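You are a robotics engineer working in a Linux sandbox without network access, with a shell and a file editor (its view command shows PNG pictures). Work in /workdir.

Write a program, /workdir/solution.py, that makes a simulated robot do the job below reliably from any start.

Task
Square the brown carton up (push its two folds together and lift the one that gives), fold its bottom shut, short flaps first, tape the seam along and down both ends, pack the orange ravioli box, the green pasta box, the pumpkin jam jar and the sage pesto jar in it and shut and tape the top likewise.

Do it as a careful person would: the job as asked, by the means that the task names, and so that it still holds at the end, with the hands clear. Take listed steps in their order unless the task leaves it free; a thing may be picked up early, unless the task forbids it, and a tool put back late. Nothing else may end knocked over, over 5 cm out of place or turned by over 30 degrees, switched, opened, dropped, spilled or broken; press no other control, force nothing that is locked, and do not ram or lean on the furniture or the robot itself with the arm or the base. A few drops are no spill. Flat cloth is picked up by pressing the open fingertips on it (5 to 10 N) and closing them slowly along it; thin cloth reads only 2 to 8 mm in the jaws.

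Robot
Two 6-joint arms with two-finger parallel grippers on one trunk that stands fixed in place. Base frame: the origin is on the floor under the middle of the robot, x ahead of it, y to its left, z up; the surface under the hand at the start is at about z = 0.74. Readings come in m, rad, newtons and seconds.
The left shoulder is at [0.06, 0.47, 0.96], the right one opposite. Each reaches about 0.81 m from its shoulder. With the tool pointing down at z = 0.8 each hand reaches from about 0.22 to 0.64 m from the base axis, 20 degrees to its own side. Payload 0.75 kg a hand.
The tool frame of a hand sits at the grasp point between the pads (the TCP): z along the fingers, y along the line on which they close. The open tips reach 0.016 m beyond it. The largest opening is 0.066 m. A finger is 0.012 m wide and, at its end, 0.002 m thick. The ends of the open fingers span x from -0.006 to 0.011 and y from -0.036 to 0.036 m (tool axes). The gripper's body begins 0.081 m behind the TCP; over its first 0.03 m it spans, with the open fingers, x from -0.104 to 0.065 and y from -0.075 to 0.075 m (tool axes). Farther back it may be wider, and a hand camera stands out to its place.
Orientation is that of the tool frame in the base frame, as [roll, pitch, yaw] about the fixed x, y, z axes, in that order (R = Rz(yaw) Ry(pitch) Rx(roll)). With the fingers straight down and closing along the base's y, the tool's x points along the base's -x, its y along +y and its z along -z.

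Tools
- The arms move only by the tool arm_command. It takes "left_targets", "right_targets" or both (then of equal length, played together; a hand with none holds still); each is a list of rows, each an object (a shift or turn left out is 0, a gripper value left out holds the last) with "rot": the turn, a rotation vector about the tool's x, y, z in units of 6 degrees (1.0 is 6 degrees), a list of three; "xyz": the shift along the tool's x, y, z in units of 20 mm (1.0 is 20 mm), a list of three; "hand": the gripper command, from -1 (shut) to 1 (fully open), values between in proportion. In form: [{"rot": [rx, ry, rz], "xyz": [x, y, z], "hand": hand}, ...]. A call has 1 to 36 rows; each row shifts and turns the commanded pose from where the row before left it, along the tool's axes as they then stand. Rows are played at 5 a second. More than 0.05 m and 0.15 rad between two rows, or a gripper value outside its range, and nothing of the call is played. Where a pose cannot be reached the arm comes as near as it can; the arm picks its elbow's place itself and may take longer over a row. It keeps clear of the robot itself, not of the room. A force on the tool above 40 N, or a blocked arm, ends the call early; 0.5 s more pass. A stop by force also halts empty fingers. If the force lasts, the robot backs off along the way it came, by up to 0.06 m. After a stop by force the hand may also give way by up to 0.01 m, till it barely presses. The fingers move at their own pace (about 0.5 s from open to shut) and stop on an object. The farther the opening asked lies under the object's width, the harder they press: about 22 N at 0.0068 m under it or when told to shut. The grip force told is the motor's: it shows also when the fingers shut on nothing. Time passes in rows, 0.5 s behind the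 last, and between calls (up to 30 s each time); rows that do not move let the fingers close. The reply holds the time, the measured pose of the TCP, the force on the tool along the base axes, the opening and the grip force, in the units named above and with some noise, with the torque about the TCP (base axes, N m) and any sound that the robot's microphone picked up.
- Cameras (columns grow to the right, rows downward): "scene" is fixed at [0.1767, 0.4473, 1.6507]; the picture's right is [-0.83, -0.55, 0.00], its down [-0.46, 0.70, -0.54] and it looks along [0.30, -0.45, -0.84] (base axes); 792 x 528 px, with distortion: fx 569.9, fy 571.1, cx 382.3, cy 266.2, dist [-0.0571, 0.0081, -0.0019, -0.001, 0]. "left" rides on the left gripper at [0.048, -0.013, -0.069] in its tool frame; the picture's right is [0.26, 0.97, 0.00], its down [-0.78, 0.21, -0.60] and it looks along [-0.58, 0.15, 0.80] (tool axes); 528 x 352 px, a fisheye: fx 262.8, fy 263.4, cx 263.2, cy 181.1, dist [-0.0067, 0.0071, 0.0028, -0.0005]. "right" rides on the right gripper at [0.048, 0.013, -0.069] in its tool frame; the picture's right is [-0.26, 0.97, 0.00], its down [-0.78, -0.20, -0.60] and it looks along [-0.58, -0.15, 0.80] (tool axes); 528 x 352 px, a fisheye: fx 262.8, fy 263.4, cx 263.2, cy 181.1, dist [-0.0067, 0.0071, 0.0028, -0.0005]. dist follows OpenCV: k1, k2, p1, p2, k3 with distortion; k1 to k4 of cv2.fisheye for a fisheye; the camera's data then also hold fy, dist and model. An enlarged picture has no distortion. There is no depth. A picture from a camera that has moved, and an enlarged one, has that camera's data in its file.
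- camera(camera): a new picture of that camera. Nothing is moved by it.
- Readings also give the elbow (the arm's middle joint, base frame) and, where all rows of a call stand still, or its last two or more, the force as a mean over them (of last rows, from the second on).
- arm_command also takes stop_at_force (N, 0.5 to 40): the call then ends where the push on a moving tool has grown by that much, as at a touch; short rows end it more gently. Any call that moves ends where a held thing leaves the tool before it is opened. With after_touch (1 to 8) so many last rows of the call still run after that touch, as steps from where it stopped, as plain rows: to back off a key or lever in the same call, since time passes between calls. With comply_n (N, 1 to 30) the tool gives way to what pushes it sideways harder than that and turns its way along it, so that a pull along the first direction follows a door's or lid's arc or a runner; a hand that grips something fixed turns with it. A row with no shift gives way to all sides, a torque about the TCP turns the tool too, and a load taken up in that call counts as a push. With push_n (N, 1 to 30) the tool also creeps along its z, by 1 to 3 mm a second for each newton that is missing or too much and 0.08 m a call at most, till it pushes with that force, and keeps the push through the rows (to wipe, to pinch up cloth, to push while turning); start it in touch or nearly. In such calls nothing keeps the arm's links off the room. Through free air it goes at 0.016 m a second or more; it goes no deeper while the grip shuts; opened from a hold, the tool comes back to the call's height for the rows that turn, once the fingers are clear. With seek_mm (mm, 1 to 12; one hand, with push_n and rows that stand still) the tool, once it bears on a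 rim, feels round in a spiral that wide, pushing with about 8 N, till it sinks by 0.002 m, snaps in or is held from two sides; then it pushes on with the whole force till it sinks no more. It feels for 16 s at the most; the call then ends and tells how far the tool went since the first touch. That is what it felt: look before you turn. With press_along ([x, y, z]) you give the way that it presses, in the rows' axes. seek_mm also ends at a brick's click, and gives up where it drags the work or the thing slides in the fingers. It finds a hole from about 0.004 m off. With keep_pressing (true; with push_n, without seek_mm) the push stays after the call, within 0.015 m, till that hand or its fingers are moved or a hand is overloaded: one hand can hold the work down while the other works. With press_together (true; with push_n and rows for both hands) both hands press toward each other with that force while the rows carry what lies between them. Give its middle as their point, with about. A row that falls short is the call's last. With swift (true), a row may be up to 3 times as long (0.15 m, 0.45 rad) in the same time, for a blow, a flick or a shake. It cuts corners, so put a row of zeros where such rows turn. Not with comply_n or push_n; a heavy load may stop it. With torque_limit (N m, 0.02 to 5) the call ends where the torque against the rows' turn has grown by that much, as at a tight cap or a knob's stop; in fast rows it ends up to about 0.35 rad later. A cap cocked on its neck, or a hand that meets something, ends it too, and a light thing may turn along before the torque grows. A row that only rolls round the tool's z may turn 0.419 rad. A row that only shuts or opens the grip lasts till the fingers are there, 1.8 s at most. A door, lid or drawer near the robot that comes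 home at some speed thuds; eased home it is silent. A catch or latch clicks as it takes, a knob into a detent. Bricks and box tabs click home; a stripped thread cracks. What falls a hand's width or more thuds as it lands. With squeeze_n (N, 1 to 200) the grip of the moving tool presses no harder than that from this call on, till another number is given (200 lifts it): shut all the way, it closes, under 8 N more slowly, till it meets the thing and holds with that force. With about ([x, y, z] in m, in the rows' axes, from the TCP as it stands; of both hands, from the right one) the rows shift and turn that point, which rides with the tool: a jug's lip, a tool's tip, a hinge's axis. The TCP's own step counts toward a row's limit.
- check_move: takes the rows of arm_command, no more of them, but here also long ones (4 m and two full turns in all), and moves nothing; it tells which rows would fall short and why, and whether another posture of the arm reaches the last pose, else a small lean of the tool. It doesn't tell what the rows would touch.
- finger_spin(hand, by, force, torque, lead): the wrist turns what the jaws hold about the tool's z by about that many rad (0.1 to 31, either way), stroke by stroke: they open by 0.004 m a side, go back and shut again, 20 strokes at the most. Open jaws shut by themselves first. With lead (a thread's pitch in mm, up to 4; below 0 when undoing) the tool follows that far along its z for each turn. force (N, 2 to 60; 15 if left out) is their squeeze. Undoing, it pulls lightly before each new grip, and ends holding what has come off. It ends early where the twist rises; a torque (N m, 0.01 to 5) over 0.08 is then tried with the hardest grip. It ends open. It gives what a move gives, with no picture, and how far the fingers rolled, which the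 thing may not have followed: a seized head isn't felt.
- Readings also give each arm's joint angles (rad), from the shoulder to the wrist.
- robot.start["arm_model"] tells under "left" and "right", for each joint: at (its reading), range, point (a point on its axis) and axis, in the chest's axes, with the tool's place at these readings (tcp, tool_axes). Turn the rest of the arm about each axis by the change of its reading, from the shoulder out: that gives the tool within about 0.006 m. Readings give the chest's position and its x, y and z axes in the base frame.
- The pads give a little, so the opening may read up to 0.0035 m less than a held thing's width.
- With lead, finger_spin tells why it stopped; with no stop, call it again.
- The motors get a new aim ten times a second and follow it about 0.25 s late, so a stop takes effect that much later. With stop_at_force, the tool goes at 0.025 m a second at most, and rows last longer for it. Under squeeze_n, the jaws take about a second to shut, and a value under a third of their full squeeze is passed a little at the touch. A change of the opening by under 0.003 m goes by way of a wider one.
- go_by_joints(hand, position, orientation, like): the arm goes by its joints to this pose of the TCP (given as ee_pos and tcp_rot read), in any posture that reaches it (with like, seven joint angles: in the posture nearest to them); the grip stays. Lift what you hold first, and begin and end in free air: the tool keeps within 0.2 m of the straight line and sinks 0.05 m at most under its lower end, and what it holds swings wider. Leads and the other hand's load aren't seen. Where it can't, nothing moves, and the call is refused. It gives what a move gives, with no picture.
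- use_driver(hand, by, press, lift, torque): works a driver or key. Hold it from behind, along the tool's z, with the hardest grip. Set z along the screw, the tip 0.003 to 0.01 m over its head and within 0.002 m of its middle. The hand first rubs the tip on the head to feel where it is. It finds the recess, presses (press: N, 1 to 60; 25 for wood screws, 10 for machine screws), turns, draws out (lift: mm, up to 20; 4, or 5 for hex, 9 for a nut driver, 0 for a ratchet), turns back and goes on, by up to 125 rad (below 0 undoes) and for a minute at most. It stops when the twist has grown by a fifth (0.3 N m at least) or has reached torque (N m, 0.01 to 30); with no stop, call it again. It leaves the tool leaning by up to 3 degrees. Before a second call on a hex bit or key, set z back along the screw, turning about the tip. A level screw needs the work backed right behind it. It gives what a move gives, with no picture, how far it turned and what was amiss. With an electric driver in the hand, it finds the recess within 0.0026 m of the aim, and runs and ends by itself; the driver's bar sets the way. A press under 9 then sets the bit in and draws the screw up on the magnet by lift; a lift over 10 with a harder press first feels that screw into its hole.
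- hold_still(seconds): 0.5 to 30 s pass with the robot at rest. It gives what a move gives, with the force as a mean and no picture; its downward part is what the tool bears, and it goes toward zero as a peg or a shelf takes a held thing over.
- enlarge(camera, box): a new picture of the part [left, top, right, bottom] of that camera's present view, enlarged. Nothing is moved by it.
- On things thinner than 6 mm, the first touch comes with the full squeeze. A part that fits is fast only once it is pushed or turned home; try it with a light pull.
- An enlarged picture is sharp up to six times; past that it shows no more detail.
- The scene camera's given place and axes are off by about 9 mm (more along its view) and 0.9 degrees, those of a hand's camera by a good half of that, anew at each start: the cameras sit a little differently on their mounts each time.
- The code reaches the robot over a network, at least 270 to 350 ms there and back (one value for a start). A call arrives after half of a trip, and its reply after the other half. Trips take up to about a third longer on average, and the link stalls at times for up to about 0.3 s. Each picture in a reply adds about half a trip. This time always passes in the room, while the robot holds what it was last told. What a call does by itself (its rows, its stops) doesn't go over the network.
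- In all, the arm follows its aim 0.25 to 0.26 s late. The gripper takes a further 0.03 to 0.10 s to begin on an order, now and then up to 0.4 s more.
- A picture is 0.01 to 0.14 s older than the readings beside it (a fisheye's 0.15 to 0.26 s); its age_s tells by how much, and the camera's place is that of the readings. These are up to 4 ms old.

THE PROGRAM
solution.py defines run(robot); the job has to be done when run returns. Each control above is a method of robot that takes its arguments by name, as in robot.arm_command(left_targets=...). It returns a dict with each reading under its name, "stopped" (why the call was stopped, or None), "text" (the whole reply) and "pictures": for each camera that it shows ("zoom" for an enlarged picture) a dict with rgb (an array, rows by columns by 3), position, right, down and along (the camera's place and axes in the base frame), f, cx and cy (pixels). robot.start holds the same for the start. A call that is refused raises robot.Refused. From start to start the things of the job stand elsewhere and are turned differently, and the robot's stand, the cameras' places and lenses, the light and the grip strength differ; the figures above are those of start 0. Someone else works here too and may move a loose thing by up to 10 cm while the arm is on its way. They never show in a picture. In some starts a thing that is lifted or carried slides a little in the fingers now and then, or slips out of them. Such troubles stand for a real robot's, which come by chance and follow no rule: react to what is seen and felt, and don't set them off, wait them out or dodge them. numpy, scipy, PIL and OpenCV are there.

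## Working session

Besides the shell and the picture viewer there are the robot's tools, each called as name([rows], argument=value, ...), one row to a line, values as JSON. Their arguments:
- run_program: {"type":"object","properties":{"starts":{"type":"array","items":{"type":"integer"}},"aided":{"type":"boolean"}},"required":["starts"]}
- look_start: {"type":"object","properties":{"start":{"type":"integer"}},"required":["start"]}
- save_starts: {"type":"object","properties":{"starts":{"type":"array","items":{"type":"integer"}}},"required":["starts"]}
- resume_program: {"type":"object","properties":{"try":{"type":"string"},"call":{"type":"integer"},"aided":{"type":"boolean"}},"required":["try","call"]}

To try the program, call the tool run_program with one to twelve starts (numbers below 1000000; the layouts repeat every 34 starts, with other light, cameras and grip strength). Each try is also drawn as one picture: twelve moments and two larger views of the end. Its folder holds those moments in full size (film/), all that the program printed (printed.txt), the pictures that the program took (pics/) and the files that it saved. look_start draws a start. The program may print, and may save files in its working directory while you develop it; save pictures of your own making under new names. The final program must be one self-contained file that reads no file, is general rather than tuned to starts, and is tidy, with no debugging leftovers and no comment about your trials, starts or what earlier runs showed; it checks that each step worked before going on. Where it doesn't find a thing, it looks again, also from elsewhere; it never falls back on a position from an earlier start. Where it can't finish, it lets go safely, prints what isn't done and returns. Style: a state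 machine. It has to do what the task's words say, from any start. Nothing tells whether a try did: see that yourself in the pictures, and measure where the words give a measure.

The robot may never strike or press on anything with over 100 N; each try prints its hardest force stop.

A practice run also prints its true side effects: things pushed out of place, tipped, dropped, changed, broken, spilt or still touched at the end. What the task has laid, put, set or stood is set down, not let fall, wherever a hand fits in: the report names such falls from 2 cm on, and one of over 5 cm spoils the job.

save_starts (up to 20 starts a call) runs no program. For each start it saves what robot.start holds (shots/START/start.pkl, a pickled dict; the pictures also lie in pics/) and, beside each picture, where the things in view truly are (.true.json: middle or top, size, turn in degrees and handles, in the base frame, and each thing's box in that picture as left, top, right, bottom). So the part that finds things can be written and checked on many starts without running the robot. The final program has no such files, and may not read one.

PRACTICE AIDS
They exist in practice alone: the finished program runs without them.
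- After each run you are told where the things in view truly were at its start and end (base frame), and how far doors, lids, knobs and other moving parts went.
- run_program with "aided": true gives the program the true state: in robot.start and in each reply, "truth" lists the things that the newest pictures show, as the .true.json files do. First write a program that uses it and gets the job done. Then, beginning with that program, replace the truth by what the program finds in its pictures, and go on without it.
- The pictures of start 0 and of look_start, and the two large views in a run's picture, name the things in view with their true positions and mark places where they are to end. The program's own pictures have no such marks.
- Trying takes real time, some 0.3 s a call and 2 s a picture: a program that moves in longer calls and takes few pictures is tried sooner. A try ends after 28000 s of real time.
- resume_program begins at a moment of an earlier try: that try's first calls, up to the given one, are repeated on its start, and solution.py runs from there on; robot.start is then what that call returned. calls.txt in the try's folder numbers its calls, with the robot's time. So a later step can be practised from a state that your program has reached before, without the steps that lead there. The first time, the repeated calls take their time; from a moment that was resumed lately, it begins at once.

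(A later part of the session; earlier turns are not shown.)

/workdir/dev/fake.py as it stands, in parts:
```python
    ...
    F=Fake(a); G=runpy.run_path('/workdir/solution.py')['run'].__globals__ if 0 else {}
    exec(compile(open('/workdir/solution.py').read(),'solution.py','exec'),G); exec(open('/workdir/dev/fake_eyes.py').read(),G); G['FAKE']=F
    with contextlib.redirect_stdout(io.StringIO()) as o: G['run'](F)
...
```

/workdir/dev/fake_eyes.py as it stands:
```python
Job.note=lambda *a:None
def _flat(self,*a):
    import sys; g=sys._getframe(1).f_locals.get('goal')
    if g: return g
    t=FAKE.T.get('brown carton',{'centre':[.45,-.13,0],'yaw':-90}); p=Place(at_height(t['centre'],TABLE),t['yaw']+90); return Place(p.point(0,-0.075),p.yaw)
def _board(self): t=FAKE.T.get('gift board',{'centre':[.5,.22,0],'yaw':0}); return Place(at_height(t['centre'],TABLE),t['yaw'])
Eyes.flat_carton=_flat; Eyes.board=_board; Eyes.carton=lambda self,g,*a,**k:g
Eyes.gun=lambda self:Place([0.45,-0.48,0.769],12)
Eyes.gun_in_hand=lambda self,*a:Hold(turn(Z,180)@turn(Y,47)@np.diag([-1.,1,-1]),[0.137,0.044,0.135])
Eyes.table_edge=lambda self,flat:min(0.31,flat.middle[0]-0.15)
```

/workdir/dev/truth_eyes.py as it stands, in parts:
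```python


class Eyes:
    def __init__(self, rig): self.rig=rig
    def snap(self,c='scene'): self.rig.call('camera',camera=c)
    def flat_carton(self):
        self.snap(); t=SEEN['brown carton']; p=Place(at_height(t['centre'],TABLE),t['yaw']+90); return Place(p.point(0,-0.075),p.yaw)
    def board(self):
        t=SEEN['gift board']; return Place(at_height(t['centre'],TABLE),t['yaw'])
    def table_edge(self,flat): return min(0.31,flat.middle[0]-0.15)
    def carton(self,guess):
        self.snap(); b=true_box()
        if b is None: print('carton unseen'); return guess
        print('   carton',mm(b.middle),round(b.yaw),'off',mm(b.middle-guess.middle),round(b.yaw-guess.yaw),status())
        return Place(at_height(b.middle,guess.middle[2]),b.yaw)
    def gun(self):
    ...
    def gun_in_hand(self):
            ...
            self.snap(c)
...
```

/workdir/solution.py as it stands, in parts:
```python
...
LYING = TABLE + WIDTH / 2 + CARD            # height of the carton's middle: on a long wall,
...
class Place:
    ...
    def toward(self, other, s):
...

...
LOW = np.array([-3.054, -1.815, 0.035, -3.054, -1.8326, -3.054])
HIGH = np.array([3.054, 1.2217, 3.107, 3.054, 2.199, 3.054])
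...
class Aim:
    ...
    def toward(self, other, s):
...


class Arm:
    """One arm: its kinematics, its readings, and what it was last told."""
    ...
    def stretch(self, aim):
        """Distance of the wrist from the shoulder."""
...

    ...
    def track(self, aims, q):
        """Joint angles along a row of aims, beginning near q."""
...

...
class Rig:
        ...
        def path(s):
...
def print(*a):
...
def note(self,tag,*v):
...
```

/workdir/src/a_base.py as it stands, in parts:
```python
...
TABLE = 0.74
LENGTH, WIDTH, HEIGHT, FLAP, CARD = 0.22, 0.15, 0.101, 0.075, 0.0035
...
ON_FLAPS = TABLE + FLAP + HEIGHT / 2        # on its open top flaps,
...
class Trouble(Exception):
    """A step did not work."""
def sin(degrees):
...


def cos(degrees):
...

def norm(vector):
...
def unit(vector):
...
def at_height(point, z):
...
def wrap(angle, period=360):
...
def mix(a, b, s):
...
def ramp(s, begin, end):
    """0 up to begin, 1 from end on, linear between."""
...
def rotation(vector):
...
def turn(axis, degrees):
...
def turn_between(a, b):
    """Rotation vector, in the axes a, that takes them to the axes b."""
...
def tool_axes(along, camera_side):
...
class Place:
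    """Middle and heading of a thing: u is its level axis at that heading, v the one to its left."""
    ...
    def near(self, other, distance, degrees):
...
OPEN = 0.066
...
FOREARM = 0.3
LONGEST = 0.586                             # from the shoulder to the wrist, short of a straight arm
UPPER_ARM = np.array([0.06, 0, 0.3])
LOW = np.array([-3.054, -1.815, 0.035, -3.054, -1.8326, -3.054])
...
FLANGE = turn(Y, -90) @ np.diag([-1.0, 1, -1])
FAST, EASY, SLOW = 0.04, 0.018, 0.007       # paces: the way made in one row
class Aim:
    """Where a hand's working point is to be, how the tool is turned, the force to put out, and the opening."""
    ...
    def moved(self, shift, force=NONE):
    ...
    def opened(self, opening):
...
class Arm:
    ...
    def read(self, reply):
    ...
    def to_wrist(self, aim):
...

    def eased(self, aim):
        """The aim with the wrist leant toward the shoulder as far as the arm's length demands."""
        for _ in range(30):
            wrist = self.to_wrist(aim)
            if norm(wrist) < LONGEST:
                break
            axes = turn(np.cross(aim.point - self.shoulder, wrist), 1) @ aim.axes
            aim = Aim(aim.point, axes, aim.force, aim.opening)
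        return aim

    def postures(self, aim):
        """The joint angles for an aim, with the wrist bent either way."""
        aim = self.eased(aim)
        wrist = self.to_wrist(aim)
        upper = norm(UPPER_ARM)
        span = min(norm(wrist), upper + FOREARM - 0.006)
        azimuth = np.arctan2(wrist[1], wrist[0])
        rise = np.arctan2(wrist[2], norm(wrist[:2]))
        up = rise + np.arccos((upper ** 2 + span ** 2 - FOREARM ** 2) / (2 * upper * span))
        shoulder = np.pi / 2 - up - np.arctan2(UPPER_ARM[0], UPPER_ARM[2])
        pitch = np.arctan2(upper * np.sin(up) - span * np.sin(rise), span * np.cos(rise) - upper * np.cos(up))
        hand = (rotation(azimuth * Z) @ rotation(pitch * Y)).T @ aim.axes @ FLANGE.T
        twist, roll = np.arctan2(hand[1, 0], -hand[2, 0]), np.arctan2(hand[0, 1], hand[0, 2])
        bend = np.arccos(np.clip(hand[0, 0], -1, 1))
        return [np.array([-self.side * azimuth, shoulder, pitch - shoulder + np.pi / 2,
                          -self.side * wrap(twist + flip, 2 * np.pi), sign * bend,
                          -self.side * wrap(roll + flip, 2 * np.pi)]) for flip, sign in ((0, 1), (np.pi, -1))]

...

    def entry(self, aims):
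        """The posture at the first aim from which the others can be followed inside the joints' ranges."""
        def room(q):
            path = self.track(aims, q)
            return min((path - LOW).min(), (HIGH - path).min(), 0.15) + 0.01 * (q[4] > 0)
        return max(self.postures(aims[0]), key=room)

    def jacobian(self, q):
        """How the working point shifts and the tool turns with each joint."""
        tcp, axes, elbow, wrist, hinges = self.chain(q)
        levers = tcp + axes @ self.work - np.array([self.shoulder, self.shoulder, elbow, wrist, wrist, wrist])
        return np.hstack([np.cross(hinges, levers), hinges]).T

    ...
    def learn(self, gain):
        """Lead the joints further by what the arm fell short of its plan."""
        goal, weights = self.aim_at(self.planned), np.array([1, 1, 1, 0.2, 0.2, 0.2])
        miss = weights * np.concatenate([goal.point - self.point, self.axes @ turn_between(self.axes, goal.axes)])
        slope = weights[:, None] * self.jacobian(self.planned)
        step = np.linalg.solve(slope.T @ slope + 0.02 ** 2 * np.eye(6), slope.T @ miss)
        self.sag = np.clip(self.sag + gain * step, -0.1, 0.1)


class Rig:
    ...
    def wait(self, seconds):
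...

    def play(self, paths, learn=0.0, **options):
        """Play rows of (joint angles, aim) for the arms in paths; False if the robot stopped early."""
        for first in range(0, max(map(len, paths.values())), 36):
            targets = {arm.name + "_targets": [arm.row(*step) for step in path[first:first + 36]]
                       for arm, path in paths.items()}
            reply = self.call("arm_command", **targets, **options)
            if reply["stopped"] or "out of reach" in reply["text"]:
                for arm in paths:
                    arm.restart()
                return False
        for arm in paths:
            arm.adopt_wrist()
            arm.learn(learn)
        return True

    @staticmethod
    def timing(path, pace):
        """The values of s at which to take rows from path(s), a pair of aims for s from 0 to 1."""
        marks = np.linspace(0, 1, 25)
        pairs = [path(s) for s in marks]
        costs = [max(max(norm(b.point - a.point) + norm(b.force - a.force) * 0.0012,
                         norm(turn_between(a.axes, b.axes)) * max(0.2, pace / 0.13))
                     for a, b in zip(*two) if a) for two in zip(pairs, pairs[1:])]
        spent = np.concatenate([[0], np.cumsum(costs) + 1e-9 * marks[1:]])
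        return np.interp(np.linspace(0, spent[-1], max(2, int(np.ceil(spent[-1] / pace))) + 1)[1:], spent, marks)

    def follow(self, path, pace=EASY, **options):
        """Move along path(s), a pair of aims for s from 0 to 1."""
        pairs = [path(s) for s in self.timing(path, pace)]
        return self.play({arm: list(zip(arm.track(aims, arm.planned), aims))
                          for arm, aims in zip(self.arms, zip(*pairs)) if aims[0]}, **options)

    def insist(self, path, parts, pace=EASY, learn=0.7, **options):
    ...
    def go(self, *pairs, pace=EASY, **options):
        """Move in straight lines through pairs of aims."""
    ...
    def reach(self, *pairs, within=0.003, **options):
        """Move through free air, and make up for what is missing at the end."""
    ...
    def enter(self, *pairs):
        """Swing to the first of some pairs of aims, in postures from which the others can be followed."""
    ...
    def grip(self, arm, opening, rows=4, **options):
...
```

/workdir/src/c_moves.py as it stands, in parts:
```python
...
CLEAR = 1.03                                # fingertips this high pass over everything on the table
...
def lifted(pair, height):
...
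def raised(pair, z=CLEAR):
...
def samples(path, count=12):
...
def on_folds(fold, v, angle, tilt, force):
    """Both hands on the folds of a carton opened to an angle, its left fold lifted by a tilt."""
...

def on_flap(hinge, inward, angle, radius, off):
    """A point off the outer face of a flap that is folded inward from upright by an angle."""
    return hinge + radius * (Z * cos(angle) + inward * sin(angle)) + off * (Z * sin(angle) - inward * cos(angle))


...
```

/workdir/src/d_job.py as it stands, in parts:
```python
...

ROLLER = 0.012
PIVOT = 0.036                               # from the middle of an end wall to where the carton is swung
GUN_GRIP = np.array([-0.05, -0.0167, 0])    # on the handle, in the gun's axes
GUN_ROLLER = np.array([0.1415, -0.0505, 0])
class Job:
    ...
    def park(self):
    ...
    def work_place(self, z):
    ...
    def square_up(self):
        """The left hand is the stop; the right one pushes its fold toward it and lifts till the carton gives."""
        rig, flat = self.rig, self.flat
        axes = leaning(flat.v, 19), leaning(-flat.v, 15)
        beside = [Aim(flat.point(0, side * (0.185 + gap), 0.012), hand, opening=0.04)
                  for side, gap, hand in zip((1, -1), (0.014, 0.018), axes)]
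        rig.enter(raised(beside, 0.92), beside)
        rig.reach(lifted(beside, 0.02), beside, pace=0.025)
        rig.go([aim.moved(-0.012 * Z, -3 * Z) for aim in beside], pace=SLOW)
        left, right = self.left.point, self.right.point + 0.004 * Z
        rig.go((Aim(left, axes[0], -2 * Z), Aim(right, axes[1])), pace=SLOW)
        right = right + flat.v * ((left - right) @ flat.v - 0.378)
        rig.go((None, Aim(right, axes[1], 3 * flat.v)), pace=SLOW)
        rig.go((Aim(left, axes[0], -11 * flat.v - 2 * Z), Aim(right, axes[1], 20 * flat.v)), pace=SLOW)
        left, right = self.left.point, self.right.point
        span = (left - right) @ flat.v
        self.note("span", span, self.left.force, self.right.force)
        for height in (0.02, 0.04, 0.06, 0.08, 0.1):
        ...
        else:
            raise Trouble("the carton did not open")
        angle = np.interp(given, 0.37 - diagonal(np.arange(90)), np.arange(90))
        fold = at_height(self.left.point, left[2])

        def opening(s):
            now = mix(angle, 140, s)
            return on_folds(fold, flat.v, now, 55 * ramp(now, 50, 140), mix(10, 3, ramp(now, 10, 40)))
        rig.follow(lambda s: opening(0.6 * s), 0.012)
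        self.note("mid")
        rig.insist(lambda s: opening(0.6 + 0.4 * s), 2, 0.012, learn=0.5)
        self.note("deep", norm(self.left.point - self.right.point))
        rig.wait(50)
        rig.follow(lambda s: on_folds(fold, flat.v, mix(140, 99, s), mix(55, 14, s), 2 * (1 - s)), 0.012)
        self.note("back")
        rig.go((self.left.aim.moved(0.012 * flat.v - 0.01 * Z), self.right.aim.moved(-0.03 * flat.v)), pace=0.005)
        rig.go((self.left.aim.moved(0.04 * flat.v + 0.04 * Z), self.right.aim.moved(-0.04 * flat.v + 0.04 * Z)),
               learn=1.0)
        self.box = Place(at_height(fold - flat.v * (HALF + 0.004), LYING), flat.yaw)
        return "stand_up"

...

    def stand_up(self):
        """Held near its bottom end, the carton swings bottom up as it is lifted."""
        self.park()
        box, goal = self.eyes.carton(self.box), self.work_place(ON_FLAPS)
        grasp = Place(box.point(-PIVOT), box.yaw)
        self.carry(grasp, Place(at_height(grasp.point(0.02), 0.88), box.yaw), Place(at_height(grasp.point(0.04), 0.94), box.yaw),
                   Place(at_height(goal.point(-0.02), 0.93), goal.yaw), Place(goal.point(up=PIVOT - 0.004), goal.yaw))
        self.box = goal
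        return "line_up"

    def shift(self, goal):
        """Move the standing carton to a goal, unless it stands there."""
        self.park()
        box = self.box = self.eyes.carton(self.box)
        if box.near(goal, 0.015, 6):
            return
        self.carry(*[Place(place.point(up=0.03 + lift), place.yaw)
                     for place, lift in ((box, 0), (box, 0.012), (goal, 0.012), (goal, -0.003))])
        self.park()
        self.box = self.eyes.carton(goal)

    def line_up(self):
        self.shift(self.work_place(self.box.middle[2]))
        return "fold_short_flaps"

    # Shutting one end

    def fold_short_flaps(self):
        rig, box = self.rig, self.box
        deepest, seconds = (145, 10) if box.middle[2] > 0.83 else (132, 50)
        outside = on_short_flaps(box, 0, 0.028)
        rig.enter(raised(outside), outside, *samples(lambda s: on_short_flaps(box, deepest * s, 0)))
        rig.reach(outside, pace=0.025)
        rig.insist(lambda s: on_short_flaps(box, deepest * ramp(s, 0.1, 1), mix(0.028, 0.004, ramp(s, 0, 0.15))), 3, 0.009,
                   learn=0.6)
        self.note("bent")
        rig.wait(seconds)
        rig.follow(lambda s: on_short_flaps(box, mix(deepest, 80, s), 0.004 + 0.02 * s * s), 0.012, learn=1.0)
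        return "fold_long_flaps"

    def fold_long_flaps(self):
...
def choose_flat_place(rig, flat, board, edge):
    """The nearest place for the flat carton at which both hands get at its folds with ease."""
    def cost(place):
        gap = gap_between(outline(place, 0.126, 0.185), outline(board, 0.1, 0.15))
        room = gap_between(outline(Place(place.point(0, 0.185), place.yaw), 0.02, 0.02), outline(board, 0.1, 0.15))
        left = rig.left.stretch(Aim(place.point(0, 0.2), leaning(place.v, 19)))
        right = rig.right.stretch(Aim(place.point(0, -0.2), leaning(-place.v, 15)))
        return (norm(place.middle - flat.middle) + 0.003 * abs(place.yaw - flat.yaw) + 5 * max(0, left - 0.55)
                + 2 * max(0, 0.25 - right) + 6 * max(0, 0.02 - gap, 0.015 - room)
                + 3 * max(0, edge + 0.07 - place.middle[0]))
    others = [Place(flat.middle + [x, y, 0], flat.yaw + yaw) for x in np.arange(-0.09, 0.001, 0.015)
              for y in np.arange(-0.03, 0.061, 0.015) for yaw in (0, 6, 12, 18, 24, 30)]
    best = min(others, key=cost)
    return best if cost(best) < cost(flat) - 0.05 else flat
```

View /workdir/tmp/a.png

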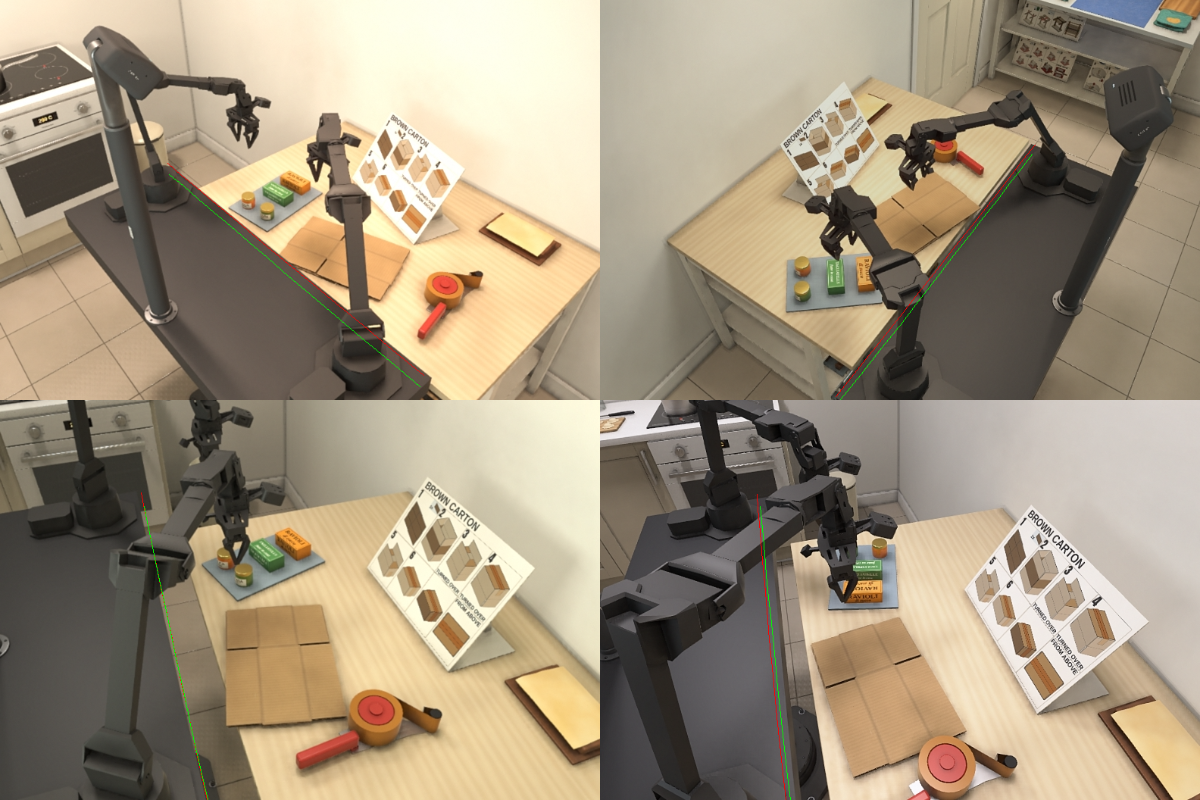

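```bash
cd /workdir && python3 - <<'E'
s=open('src/a_base.py').read()
a=s.index('    def eased(self, aim):'); b=s.index('        twist, roll = np.arctan2(hand[1, 0]')
s=s[:a]+'''    def forearm(self, aim):
        """The first three joints' angles for an aim, and the forearm's axes."""
        wrist = self.to_wrist(aim)
        upper = norm(UPPER_ARM)
        span = min(norm(wrist), upper + FOREARM - 0.006)
        azimuth = np.arctan2(wrist[1], wrist[0])
        rise = np.arctan2(wrist[2], norm(wrist[:2]))
        up = rise + np.arccos((upper ** 2 + span ** 2 - FOREARM ** 2) / (2 * upper * span))
        shoulder = np.pi / 2 - up - np.arctan2(UPPER_ARM[0], UPPER_ARM[2])
        pitch = np.arctan2(upper * np.sin(up) - span * np.sin(rise), span * np.cos(rise) - upper * np.cos(up))
        return ([-self.side * azimuth, shoulder, pitch - shoulder + np.pi / 2],
                rotation(azimuth * Z) @ rotation(pitch * Y))

    def eased(self, aim):
        """The aim with the hand leant just so far that neither the elbow nor the wrist is straight."""
        for _ in range(40):
            wrist, fore = self.to_wrist(aim), self.forearm(aim)[1]
            hand = aim.axes[:, 2] @ fore
            if norm(wrist) > LONGEST:
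                hinge = np.cross(aim.point - self.shoulder, wrist)
            elif norm(hand[1:]) < LEAST_BEND:
                hinge = np.copysign(1, hand[1]) * fore[:, 2]
            else:
                break
            aim = Aim(aim.point, turn(hinge, 1) @ aim.axes, aim.force, aim.opening)
        return aim

    def postures(self, aim):
        """The joint angles for an aim, with the wrist bent either way."""
        aim = self.eased(aim)
        joints, fore = self.forearm(aim)
        hand = fore.T @ aim.axes @ FLANGE.T
'''+s[b:]
s=s.replace('''        return [np.array([-self.side * azimuth, shoulder, pitch - shoulder + np.pi / 2,
                          -self.side * wrap(twist + flip, 2 * np.pi), sign * bend,
''','''        return [np.array([*joints, -self.side * wrap(twist + flip, 2 * np.pi), sign * bend,
''')
s=s.replace("UPPER_ARM = np","LEAST_BEND = 0.16\nUPPER_ARM = np")
s=s.replace('''        for first in range(0, max(map(len, paths.values())), 36):
''','''        paths = self.smoothed(paths)
        for first in range(0, max(map(len, paths.values())), 36):
''')
s=s.replace('''    def play(self, paths''','''    @staticmethod
    def smoothed(paths):
        """The paths with rows added where a joint would turn too fast."""
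        joints = {arm: np.array([arm.planned] + [q for q, _ in path]) for arm, path in paths.items()}
        largest = np.max([np.abs(np.diff(q, axis=0)).max(axis=1) for q in joints.values()], axis=0)
        parts = np.maximum(1, np.ceil(largest / 0.17)).astype(int)
        return {arm: [(mix(q[k], q[k + 1], (part + 1) / count), paths[arm][k][1])
                      for k, count in enumerate(parts) for part in range(count)] for arm, q in joints.items()}

    def play(self, paths''')
s=s.replace('''        miss = weights * np.concatenate([goal.point - self.point, self.axes @ turn_between(self.axes, goal.axes)])
''','''        push = self.aim.force / max(norm(self.aim.force), 1)
        short = goal.point - self.point
        miss = weights * np.concatenate([short - push * (push @ short), self.axes @ turn_between(self.axes, goal.axes)])
''')
s=s.replace('"""Lead the joints further by what the arm fell short of its plan."""','"""Lead the joints further by what the arm fell short of its plan, but not along the force it puts out."""')
open('src/a_base.py','w').write(s)

s=open('src/c_moves.py').read()
s=s.replace('def on_flap(','''def by_flap(place, tilt, opening=None):
    """The right jaws across the edge of a long flap, which is level at a tilt of 0 and upright at 90."""
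    return None, Aim(place.middle, place.axes @ turn(Y, tilt) @ tool_axes([cos(36), sin(36), 0], -Y), opening=opening)


def on_flap(''')
open('src/c_moves.py','w').write(s)

s=open('src/d_job.py').read()
a=s.index('        left, right = self.left.point, self.right.point + 0.004 * Z'); b=s.index('        rig.follow(lambda s: opening(0.6 * s), 0.012)')
s=s[:a]+'''        left, right = self.left.point, self.right.point + 0.003 * Z
        rig.go((Aim(left, axes[0], -5 * Z), Aim(right + 0.001 * Z, axes[1])), pace=SLOW)
        right = right + flat.v * ((left - right) @ flat.v - 0.378)
        rig.go((None, Aim(right - 0.008 * flat.v, axes[1])), pace=SLOW, learn=1.0)
        rig.go((None, Aim(right, axes[1], 3 * flat.v)), pace=SLOW, learn=0.7)
        rig.go((Aim(left, axes[0], -12 * flat.v - 6 * Z), Aim(right, axes[1], 22 * flat.v)), pace=SLOW)
        self.note("span", self.left.point - left, self.right.point - right, self.left.force, self.right.force)
        span = (self.left.point - self.right.point) @ flat.v
        right = right + flat.v * ((self.right.point - right) @ flat.v)

        def lifting(height, force=22):
            point = right + Z * height + flat.v * (span - np.sqrt(span ** 2 - height ** 2))
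            return None, Aim(point, axes[1], force * unit(left - point))
        rig.go(lifting(0.03), lifting(0.06), lifting(0.09), pace=0.004)
        given = span - norm(self.left.point - self.right.point)
        self.note("given", given, self.right.point[2] - right[2], self.left.force, self.right.force)
        if given < 0.013:
            rig.go(lifting(0.05), lifting(0.005, 10), lifting(0.005, -10), pace=SLOW)
            raise Trouble("the carton did not open")
        fold = at_height(self.left.point, left[2] + 0.001)

        def opening(s):
            now = mix(42, 140, s)
            return on_folds(fold, flat.v, now, 55 * ramp(now, 50, 140), 3)
'''+s[b:]
s=s.replace("opening(0.6 * s), 0.012)","opening(0.55 * s), 0.012)").replace("opening(0.6 + 0.4 * s)","opening(0.55 + 0.45 * s)").replace("rig.wait(50)","rig.wait(75)")
a=s.index('    def stand_up(self):'); b=s.index('    def line_up(self):')
s=s[:a]+'''    def stand_up(self):
        """Lift the carton by its upper bottom flap, and stand it on its top flaps."""
        rig = self.rig
        self.park()
        box, goal = self.eyes.carton(self.box), self.work_place(ON_FLAPS)
        top = WIDTH * sin(box.corner) + CARD
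        grasp = Place(at_height(box.point(-PINCH, -WIDTH / 2 * cos(box.corner)), TABLE + top), box.yaw)
        end = Place(goal.point(WIDTH / 2, 0, PINCH), goal.yaw)

        def swung(s):
            tilt = mix(12, 90, s)
            height = max(top + 0.016, 0.231 * sin(tilt - 8) + top * cos(tilt - 8) + 0.02 * s, 0.29 * ramp(s, 0.4, 0.7))
            return by_flap(Place(at_height(grasp.point(0.14 * s), TABLE + height), box.yaw), tilt + 15 * s)
        before = by_flap(Place(grasp.point(-0.055, 0, 0.01), box.yaw), 12, OPEN)
        over = by_flap(Place(end.point(up=0.04), end.yaw), 105)
        rig.enter(lifted(before, 0.08), before, *samples(swung), over)
        rig.reach(before, pace=0.025)
        rig.reach(by_flap(Place(grasp.point(up=0.004), box.yaw), 12, OPEN))
        self.note("astride")
        rig.go(by_flap(Place(grasp.point(0.003, 0, 0.016), box.yaw), 12, 0.0), pace=0.003)
        self.pinch()
        rig.follow(swung)
        self.note("swung", self.right.opening)
        rig.reach(over)
        self.note("over", self.right.opening)
        self.set_down(end)
        self.box = goal
        return "line_up"

    def pinch(self):
        self.rig.grip(self.right, 0.0, 3)
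        self.note("pinched", self.right.opening)

    def set_down(self, end):
        self.rig.go(by_flap(Place(end.point(up=0.012), end.yaw), 100), by_flap(Place(end.point(up=-0.002), end.yaw), 90), pace=SLOW)
        self.note("down")
        self.rig.grip(self.right, 0.04)
        self.rig.rise(CLEAR)

    def shift(self, goal):
        """Move the standing carton to a goal by its far flap, unless it stands there."""
        rig = self.rig
        self.park()
        box = self.box = self.eyes.carton(self.box)
        if box.near(goal, 0.015, 6):
            return
        grasp, end = (Place(place.point(WIDTH / 2, 0, PINCH), place.yaw) for place in (box, goal))
        rig.enter(raised(by_flap(grasp, 90, OPEN), CLEAR + 0.02), by_flap(end, 90))
        rig.reach(lifted(by_flap(grasp, 90, OPEN), 0.04), by_flap(grasp, 90, OPEN))
        self.pinch()
        rig.go(lifted(by_flap(grasp, 90), 0.008), lifted(by_flap(end, 90), 0.008), pace=0.01, learn=1.0)
        self.set_down(end)
        self.park()
        self.box = self.eyes.carton(goal)

'''+s[b:]
s=s.replace('ROLLER = 0.012\n',"ROLLER = 0.012\nPINCH = HEIGHT / 2 + FLAP - 0.022           # from the carton's middle to where a flap is pinched\n")
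open('src/d_job.py','w').write(s)
s=open('dev/truth_eyes.py').read()
s=s.replace("        return Place(at_height(b.middle,guess.middle[2]),b.yaw)","        b=Place(at_height(b.middle,guess.middle[2]),b.yaw); b.corner=corner(); return b")
s=s.replace("print('carton unseen'); return guess","print('carton unseen'); guess.corner=corner(); return guess")
s+='''

def corner():
    for T in(TRUTH,SEEN):
        for k in('left','right'):
            if f'brown carton {k} wall' in T: return T[f'brown carton {k} wall']['now']
    return 85
'''
open('dev/truth_eyes.py','w').write(s)
E
sed -i 's/Eyes.carton=lambda self,g,\*a,\*\*k:g/Eyes.carton=lambda self,g,*a,**k:(setattr(g,"corner",85),g)[1]/' dev/fake_eyes.py
sed -i "s/exec(compile(open('\/workdir\/solution.py').read(),/exec(compile(open('\/workdir\/solution.py').read().replace('raise Trouble(','str('),/" dev/fake.py
./mk -t -s fetch_gun; python3 dev/fake.py 14 0 24 30 5 10 15 23
```

```text
FAKE 14 right flip 19 [ 1.37 -0.08  2.6   0.57 -0.85 -1.77]
FAKE 14 right flip 32 [ 0.23 -0.48  2.01  0.    1.61  0.23]
FAKE 14 done 213 s 52 calls == fold_long_flaps done [59] 213s  | ? tNone
FAKE 0 right flip 28 [ 1.2  -0.13  2.67  0.62 -0.88 -1.79]
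FAKE 0 right flip 41 [ 0.23 -0.48  2.01  0.    1.61  0.23]
FAKE 0 done 231 s 61 calls == fold_long_flaps done [68] 231s  | ? tNone
FAKE 24 square_up left limit [ 1.03  0.73  1.67  3.03  0.18 -3.04]
FAKE 24 right flip 28 [ 0.13 -0.22  2.76 -1.21 -1.13 -0.88]
FAKE 24 stand_up right limit [ 0.4   0.62  0.83 -2.51 -1.82  1.6 ]
FAKE 24 right flip 39 [ 0.23 -0.48  2.01  0.    1.61  0.23]
FAKE 24 done 233 s 59 calls == fold_long_flaps done [66] 233s  | ? tNone
FAKE 30 done 234 s 62 calls == fold_long_flaps done [67] 234s  | ? tNone
FAKE 5 done 234 s 62 calls == fold_long_flaps done [67] 234s  | ? tNone
FAKE 10 done 235 s 62 calls == fold_long_flaps done [67] 235s  | ? tNone
FAKE 15 right flip 19 [ 1.01  0.02  2.47  0.06 -0.76 -1.48]
FAKE 15 right flip 30 [ 0.23 -0.48  2.01  0.    1.61  0.23]
FAKE 15 done 211 s 50 calls == fold_long_flaps done [57] 211s  | ? tNone
FAKE 23 square_up left limit [ 1.23  0.73  1.66  3.02  0.17 -3.04]
FAKE 23 right flip 28 [ 3.06 -1.11  3.12  1.98 -1.96 -2.44]
FAKE 23 stand_up right limit [ 3.04 -1.11  3.1   1.98 -1.82 -2.44]
FAKE 23 right flip 44 [ 0.23 -0.48  2.01  0.    1.61  0.23]
FAKE 23 done 245 s 64 calls == fold_long_flaps done [71] 245s  | ? tNone
```

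```bash
cd /workdir && cat > /tmp/t2.py <<'E'
import sys; sys.path.insert(0,'/workdir/dev'); sys.path.insert(0,'/workdir')
from solution import *
P=builtins.print
arms=Arm('left'),Arm('right')
def by(place,tilt,g,side): return Aim(place.middle,place.axes@turn(Y,tilt)@tool_axes([cos(g),sin(g),0],side*Y))
def room(arm,aims):
    q=arm.track(aims,arm.postures(aims[0])[0])
    near=min(norm(arm.to_wrist(a)[:2]) for a in aims); far=max(arm.stretch(a) for a in aims)
    return min((q-LOW).min(),(HIGH-q).min(),q[:,4].min()-0.2,3*(near-0.12),8*(0.6-far))
for c in((0.31,-0.15,-2),(0.33,-0.22,18),(0.35,-0.14,15),(0.38,-0.01,14),(0.38,-0.04,-16),(0.47,-0.11,2),(0.45,-0.13,28),(0.46,0,19),(0.34,-0.15,3),(0.41,-0.08,-14)):
    box=Place([c[0],c[1],LYING],c[2]); goal=Place([0.38,-0.13,ON_FLAPS],45); top=.152
    grasp=Place(at_height(box.point(-PINCH),TABLE+top),box.yaw); end=Place(goal.point(WIDTH/2,0,PINCH),45); out=[]
    for arm in arms:
      for side in(1,-1):
        for g in range(-36,37,12):
            if g*side>25: continue
            def sw(s):
                tilt=mix(12,90,s); h=max(top+.016,0.231*sin(tilt-8)+top*cos(tilt-8)+.02*s,.29*ramp(s,.4,.7))
                return by(Place(at_height(grasp.point(.14*s),TABLE+h),box.yaw),tilt+15*s,g,side)
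            aims=[by(Place(grasp.point(-.055,0,.01),box.yaw),12,g,side)]+samples(sw); e=by(Place(end.point(up=.04),45),105,g,side)
            aims+=[aims[-1].toward(e,s) for s in(.33,.66,1)]+[by(end,90,g,side)]
            out.append((round(room(arm,aims),2),arm.name[0],side,g))
    P(c,sorted(out)[::-1][:5])
E
python3 /tmp/t2.py | sed 's/np.float64//g'
```

```text
(0.31, -0.15, -2) [((-0.29), 'r', -1, 36), ((-0.35), 'r', -1, 24), ((-0.36), 'l', 1, -36), ((-0.38), 'r', -1, -24), ((-0.39), 'r', -1, 12)]
(0.33, -0.22, 18) [((-0.35), 'r', -1, 24), ((-0.38), 'r', -1, -24), ((-0.39), 'r', -1, 12), ((-0.4), 'r', -1, -12), ((-0.41), 'r', -1, 0)]
(0.35, -0.14, 15) [((-0.18), 'l', 1, -36), ((-0.35), 'r', -1, 24), ((-0.38), 'r', -1, -24), ((-0.39), 'r', -1, 12), ((-0.4), 'r', -1, -12)]
(0.38, -0.01, 14) [((0.22), 'l', 1, -36), ((-0.13), 'l', 1, -24), ((-0.29), 'r', -1, 36), ((-0.35), 'r', -1, 24), ((-0.48), 'l', 1, -12)]
(0.38, -0.04, -16) [((-0.29), 'r', -1, 36), ((-0.34), 'l', 1, -36), ((-0.35), 'r', -1, 24), ((-0.39), 'r', -1, 12), ((-0.42), 'r', -1, 0)]
(0.47, -0.11, 2) [((-0.35), 'r', -1, 24), ((-0.44), 'r', -1, 12), ((-0.64), 'r', -1, 0), ((-0.81), 'r', -1, -12), ((-0.84), 'l', 1, -36)]
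(0.45, -0.13, 28) [((-0.38), 'r', 1, 24), ((-0.39), 'l', 1, -36), ((-0.47), 'r', -1, 12), ((-0.55), 'r', -1, 0), ((-0.6), 'r', -1, -12)]
(0.46, 0, 19) [((0.06), 'l', 1, -36), ((-0.28), 'l', 1, -24), ((-0.59), 'l', -1, -24), ((-0.6), 'l', 1, -12), ((-0.6), 'l', -1, -12)]
(0.34, -0.15, 3) [((-0.29), 'r', -1, 36), ((-0.35), 'r', -1, 24), ((-0.38), 'r', -1, -24), ((-0.39), 'r', -1, 12), ((-0.4), 'r', -1, -12)]
(0.41, -0.08, -14) [((-0.29), 'r', -1, 36), ((-0.35), 'r', -1, 24), ((-0.39), 'r', -1, 12), ((-0.41), 'r', -1, 0), ((-0.55), 'r', -1, -12)]
```

```bash
cd /workdir && cat > /tmp/t2.py <<'E'
import sys; sys.path.insert(0,'/workdir/dev'); sys.path.insert(0,'/workdir')
from solution import *
P=builtins.print
arms=Arm('left'),Arm('right')
def by(place,tilt,g,side): return Aim(place.middle,place.axes@turn(Y,tilt)@tool_axes([cos(g),sin(g),0],side*Y))
def room(arm,aims,b):
    q=arm.track(aims,arm.postures(aims[0])[b])
    near=min(norm(arm.to_wrist(a)[:2]) for a in aims); far=max(arm.stretch(a) for a in aims)
    r=[*np.minimum(q-LOW,HIGH-q).min(0),np.abs(q[:,4]).min()-0.2,3*(near-0.12),8*(0.6-far)]
    return round(float(min(r)),2),'123456snf'[np.argmin(r)]
for c in((0.31,-0.15,-2),(0.33,-0.22,18),(0.35,-0.14,15),(0.38,-0.01,14),(0.38,-0.04,-16),(0.47,-0.11,2),(0.45,-0.13,28),(0.46,0,19),(0.34,-0.15,3),(0.41,-0.08,-14)):
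    box=Place([c[0],c[1],LYING],c[2]); top=.152
    grasp=Place(at_height(box.point(-PINCH),TABLE+top),box.yaw); out=[]; end=Place([0.37,-0.12,ON_FLAPS],c[2]).point(WIDTH/2,0,PINCH)
    for arm in arms:
      for side in(1,-1):
        for g in range(-36,37,12):
            if g*side>25: continue
            def sw(s):
                tilt=mix(12,90,s); h=max(top+.016,0.231*sin(tilt-8)+top*cos(tilt-8)+.02*s)
                return by(Place(at_height(mix(grasp.middle,end,s),TABLE+h),box.yaw),tilt+5*s,g,side)
            aims=[by(Place(grasp.point(-.045,0,.01),box.yaw),12,g,side)]+samples(sw)
            for b in(0,1): out.append((*room(arm,aims,b),arm.name[0],side,g,'+-'[b]))
    P(c,*[' '.join(map(str,o))+' |' for o in sorted(out)[::-1][:5]])
E
python3 /tmp/t2.py | sed 's/np.float64//g'
```

```text
(0.31, -0.15, -2) 0.38 n r -1 24 + | 0.27 f r -1 12 + | 0.09 s r -1 36 + | 0.04 f r -1 0 + | -0.15 4 r 1 0 - |
(0.33, -0.22, 18) -0.03 n r -1 12 + | -0.09 f r -1 0 + | -0.13 4 r 1 0 - | -0.16 n r -1 24 + | -0.22 f r 1 -12 - |
(0.35, -0.14, 15) 0.09 f r -1 12 + | 0.01 s r -1 24 + | -0.03 s r -1 36 - | -0.07 f r -1 0 + | -0.13 f l 1 -36 + |
(0.38, -0.01, 14) 0.11 s r -1 24 + | 0.1 f r -1 12 + | -0.04 s r -1 36 - | -0.04 s r -1 36 + | -0.07 f r -1 0 + |
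(0.38, -0.04, -16) 0.56 2 r -1 24 + | 0.44 f r -1 12 + | 0.34 s r -1 36 + | 0.17 f r -1 0 + | -0.08 f r -1 -12 + |
(0.47, -0.11, 2) 0.23 f r -1 12 + | 0.16 s r -1 24 + | 0.01 f r -1 0 + | -0.02 s r -1 36 - | -0.02 s r -1 36 + |
(0.45, -0.13, 28) 0.17 5 r -1 36 - | 0.08 f r 1 24 + | 0.08 f r -1 24 - | -0.04 s r 1 12 - | -0.04 s r -1 12 - |
(0.46, 0, 19) 0.05 s r -1 36 - | 0.05 f r -1 12 + | -0.03 s r -1 24 + | -0.06 f l 1 -36 + | -0.09 f r -1 0 + |
(0.34, -0.15, 3) 0.29 s r -1 24 + | 0.22 f r -1 12 + | 0.01 f r -1 0 + | -0.02 s r -1 36 + | -0.14 4 r 1 0 - |
(0.41, -0.08, -14) 0.57 s r -1 24 + | 0.42 f r -1 12 + | 0.26 s r -1 36 + | 0.15 f r -1 0 + | -0.1 f r 1 -12 - |
```

```bash
cd /workdir && python3 - <<'E'
s=open('src/a_base.py').read()
a=s.index('    def entry(self, aims):'); b=s.index('    def jacobian(')
s=s[:a]+'''    def room(self, aims, q=None):
        """How far a row of aims keeps the arm from its joints' ends, from straight joints and from its own base."""
        path = self.track(aims, self.postures(aims[0])[0] if q is None else q)
        wrists = np.array([self.to_wrist(aim) for aim in aims])
        return min((path - LOW).min(), (HIGH - path).min(), np.abs(path[:, 4]).min() - 0.2,
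                   3 * (norm(wrists[:, :2]).min() - 0.12), 4 * (0.62 - norm(wrists).max()))

    def entry(self, aims):
        """The posture at the first aim from which the others can be followed, the usual one if it will do."""
        usual, flipped = self.postures(aims[0])
        return flipped if min(self.room(aims, flipped), 0.05) > self.room(aims, usual) + 0.1 else usual

'''+s[b:]
open('src/a_base.py','w').write(s)
s=open('src/c_moves.py').read()
a=s.index('def by_flap('); b=s.index('def on_flap(')
s=s[:a]+'''def by_flap(place, tilt, slant, opening=None):
    """The right jaws across the edge of a long flap, which is level at a tilt of 0 and upright at 90."""
    axes = place.axes @ turn(Y, tilt) @ tool_axes([cos(slant), sin(slant), 0], -Y)
    return None, Aim(place.middle, axes, opening=opening)


'''+s[b:]
open('src/c_moves.py','w').write(s)
s=open('src/d_job.py').read()
a=s.index('        def swung(s):'); b=s.index('    def line_up(self):')
s=s[:a]+'''        def swung(s, slant):
            tilt = mix(15, 93, s)
            height = max(top + 0.018, 0.231 * sin(tilt - 6) + top * cos(tilt - 6) + 0.004 * s)
            place = Place(at_height(mix(grasp.middle, end.middle, s), TABLE + height), mix(box.yaw, end.yaw, ramp(s, 0.5, 1)))
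            return by_flap(place, tilt, slant)
        slant = max(range(0, 31, 6), key=lambda slant: self.right.room([swung(s, slant)[1] for s in np.linspace(0, 1, 9)]))
        before = by_flap(Place(grasp.point(-0.045, 0, 0.012), box.yaw), 15, slant, OPEN)
        rig.enter(lifted(before, 0.1), before, *samples(lambda s: swung(s, slant)))
        rig.reach(before, pace=0.025)
        rig.reach(by_flap(Place(grasp.point(up=0.004), box.yaw), 15, slant, OPEN))
        self.note("astride", slant)
        rig.go(by_flap(Place(grasp.point(0.003, 0, 0.018), box.yaw), 15, slant, 0.0), pace=0.003)
        self.pinch()
        rig.follow(lambda s: swung(0.5 * s, slant), learn=0.7)
        self.note("half", self.right.opening)
        rig.follow(lambda s: swung(0.5 + 0.5 * s, slant), learn=0.7)
        self.note("swung", self.right.opening)
        self.set_down(by_flap(end, 90, slant))
        self.box = goal
        return "line_up"

    def pinch(self):
        self.rig.grip(self.right, 0.0, 3)
        self.note("pinched", self.right.opening)

    def set_down(self, pair):
        self.rig.go(lifted(pair, -0.003), pace=SLOW)
        self.note("down")
        self.rig.grip(self.right, 0.04)
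        self.rig.rise(CLEAR)

    def shift(self, goal):
        """Move the standing carton to a goal by its near flap, unless it stands there."""
        rig = self.rig
        self.park()
        box = self.box = self.eyes.carton(self.box)
        if box.near(goal, 0.015, 6):
            return
        grasp, end = (by_flap(Place(place.point(-WIDTH / 2, 0, PINCH), place.yaw), 90, 0) for place in (box, goal))
        rig.enter((None, grasp[1].moved(0.07 * Z).opened(OPEN)), end)
        rig.reach(lifted(grasp, 0.04), grasp)
        self.pinch()
        rig.go(lifted(grasp, 0.008), lifted(end, 0.008), pace=0.01, learn=1.0)
        self.set_down(end)
        self.park()
        self.box = self.eyes.carton(goal)

'''+s[b:]
s=s.replace("for yaw in (0, 6, 12, 18, 24, 30)]","for yaw in range(-12, 31, 6)]").replace("+ 2 * max(0, 0.25 - right)","+ 2 * max(0, 0.25 - right) + 0.015 * max(0, place.yaw - 18)")
open('src/d_job.py','w').write(s)
E
./mk -t -s fetch_gun; python3 dev/fake.py 14 0 24 30 5 10 15 23 1 31
```

```text
FAKE 14 done 206 s 50 calls == fold_long_flaps done [55] 206s  | ? tNone
FAKE 0 done 224 s 59 calls == fold_long_flaps done [64] 224s  | ? tNone
FAKE 24 done 226 s 59 calls == fold_long_flaps done [64] 226s  | ? tNone
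FAKE 30 done 227 s 59 calls == fold_long_flaps done [64] 227s  | ? tNone
FAKE 5 done 227 s 59 calls == fold_long_flaps done [64] 227s  | ? tNone
FAKE 10 done 227 s 59 calls == fold_long_flaps done [64] 227s  | ? tNone
FAKE 15 done 207 s 50 calls == fold_long_flaps done [55] 207s  | ? tNone
FAKE 23 square_up left limit [ 1.23  0.73  1.66  3.02  0.17 -3.04]
FAKE 23 done 228 s 58 calls == fold_long_flaps done [63] 228s  | ? tNone
FAKE 1 done 205 s 50 calls == fold_long_flaps done [55] 205s  | ? tNone
FAKE 31 done 203 s 49 calls == fold_long_flaps done [54] 203s  | ? tNone
```

```bash
cd /workdir && ./mk -t -s return_gun; python3 dev/fake.py 14 30
```

```text
FAKE 14 done 287 s 82 calls == cut done [87] 287s  | ? tNone
FAKE 30 done 309 s 91 calls == cut done [96] 309s  | ? tNone
```

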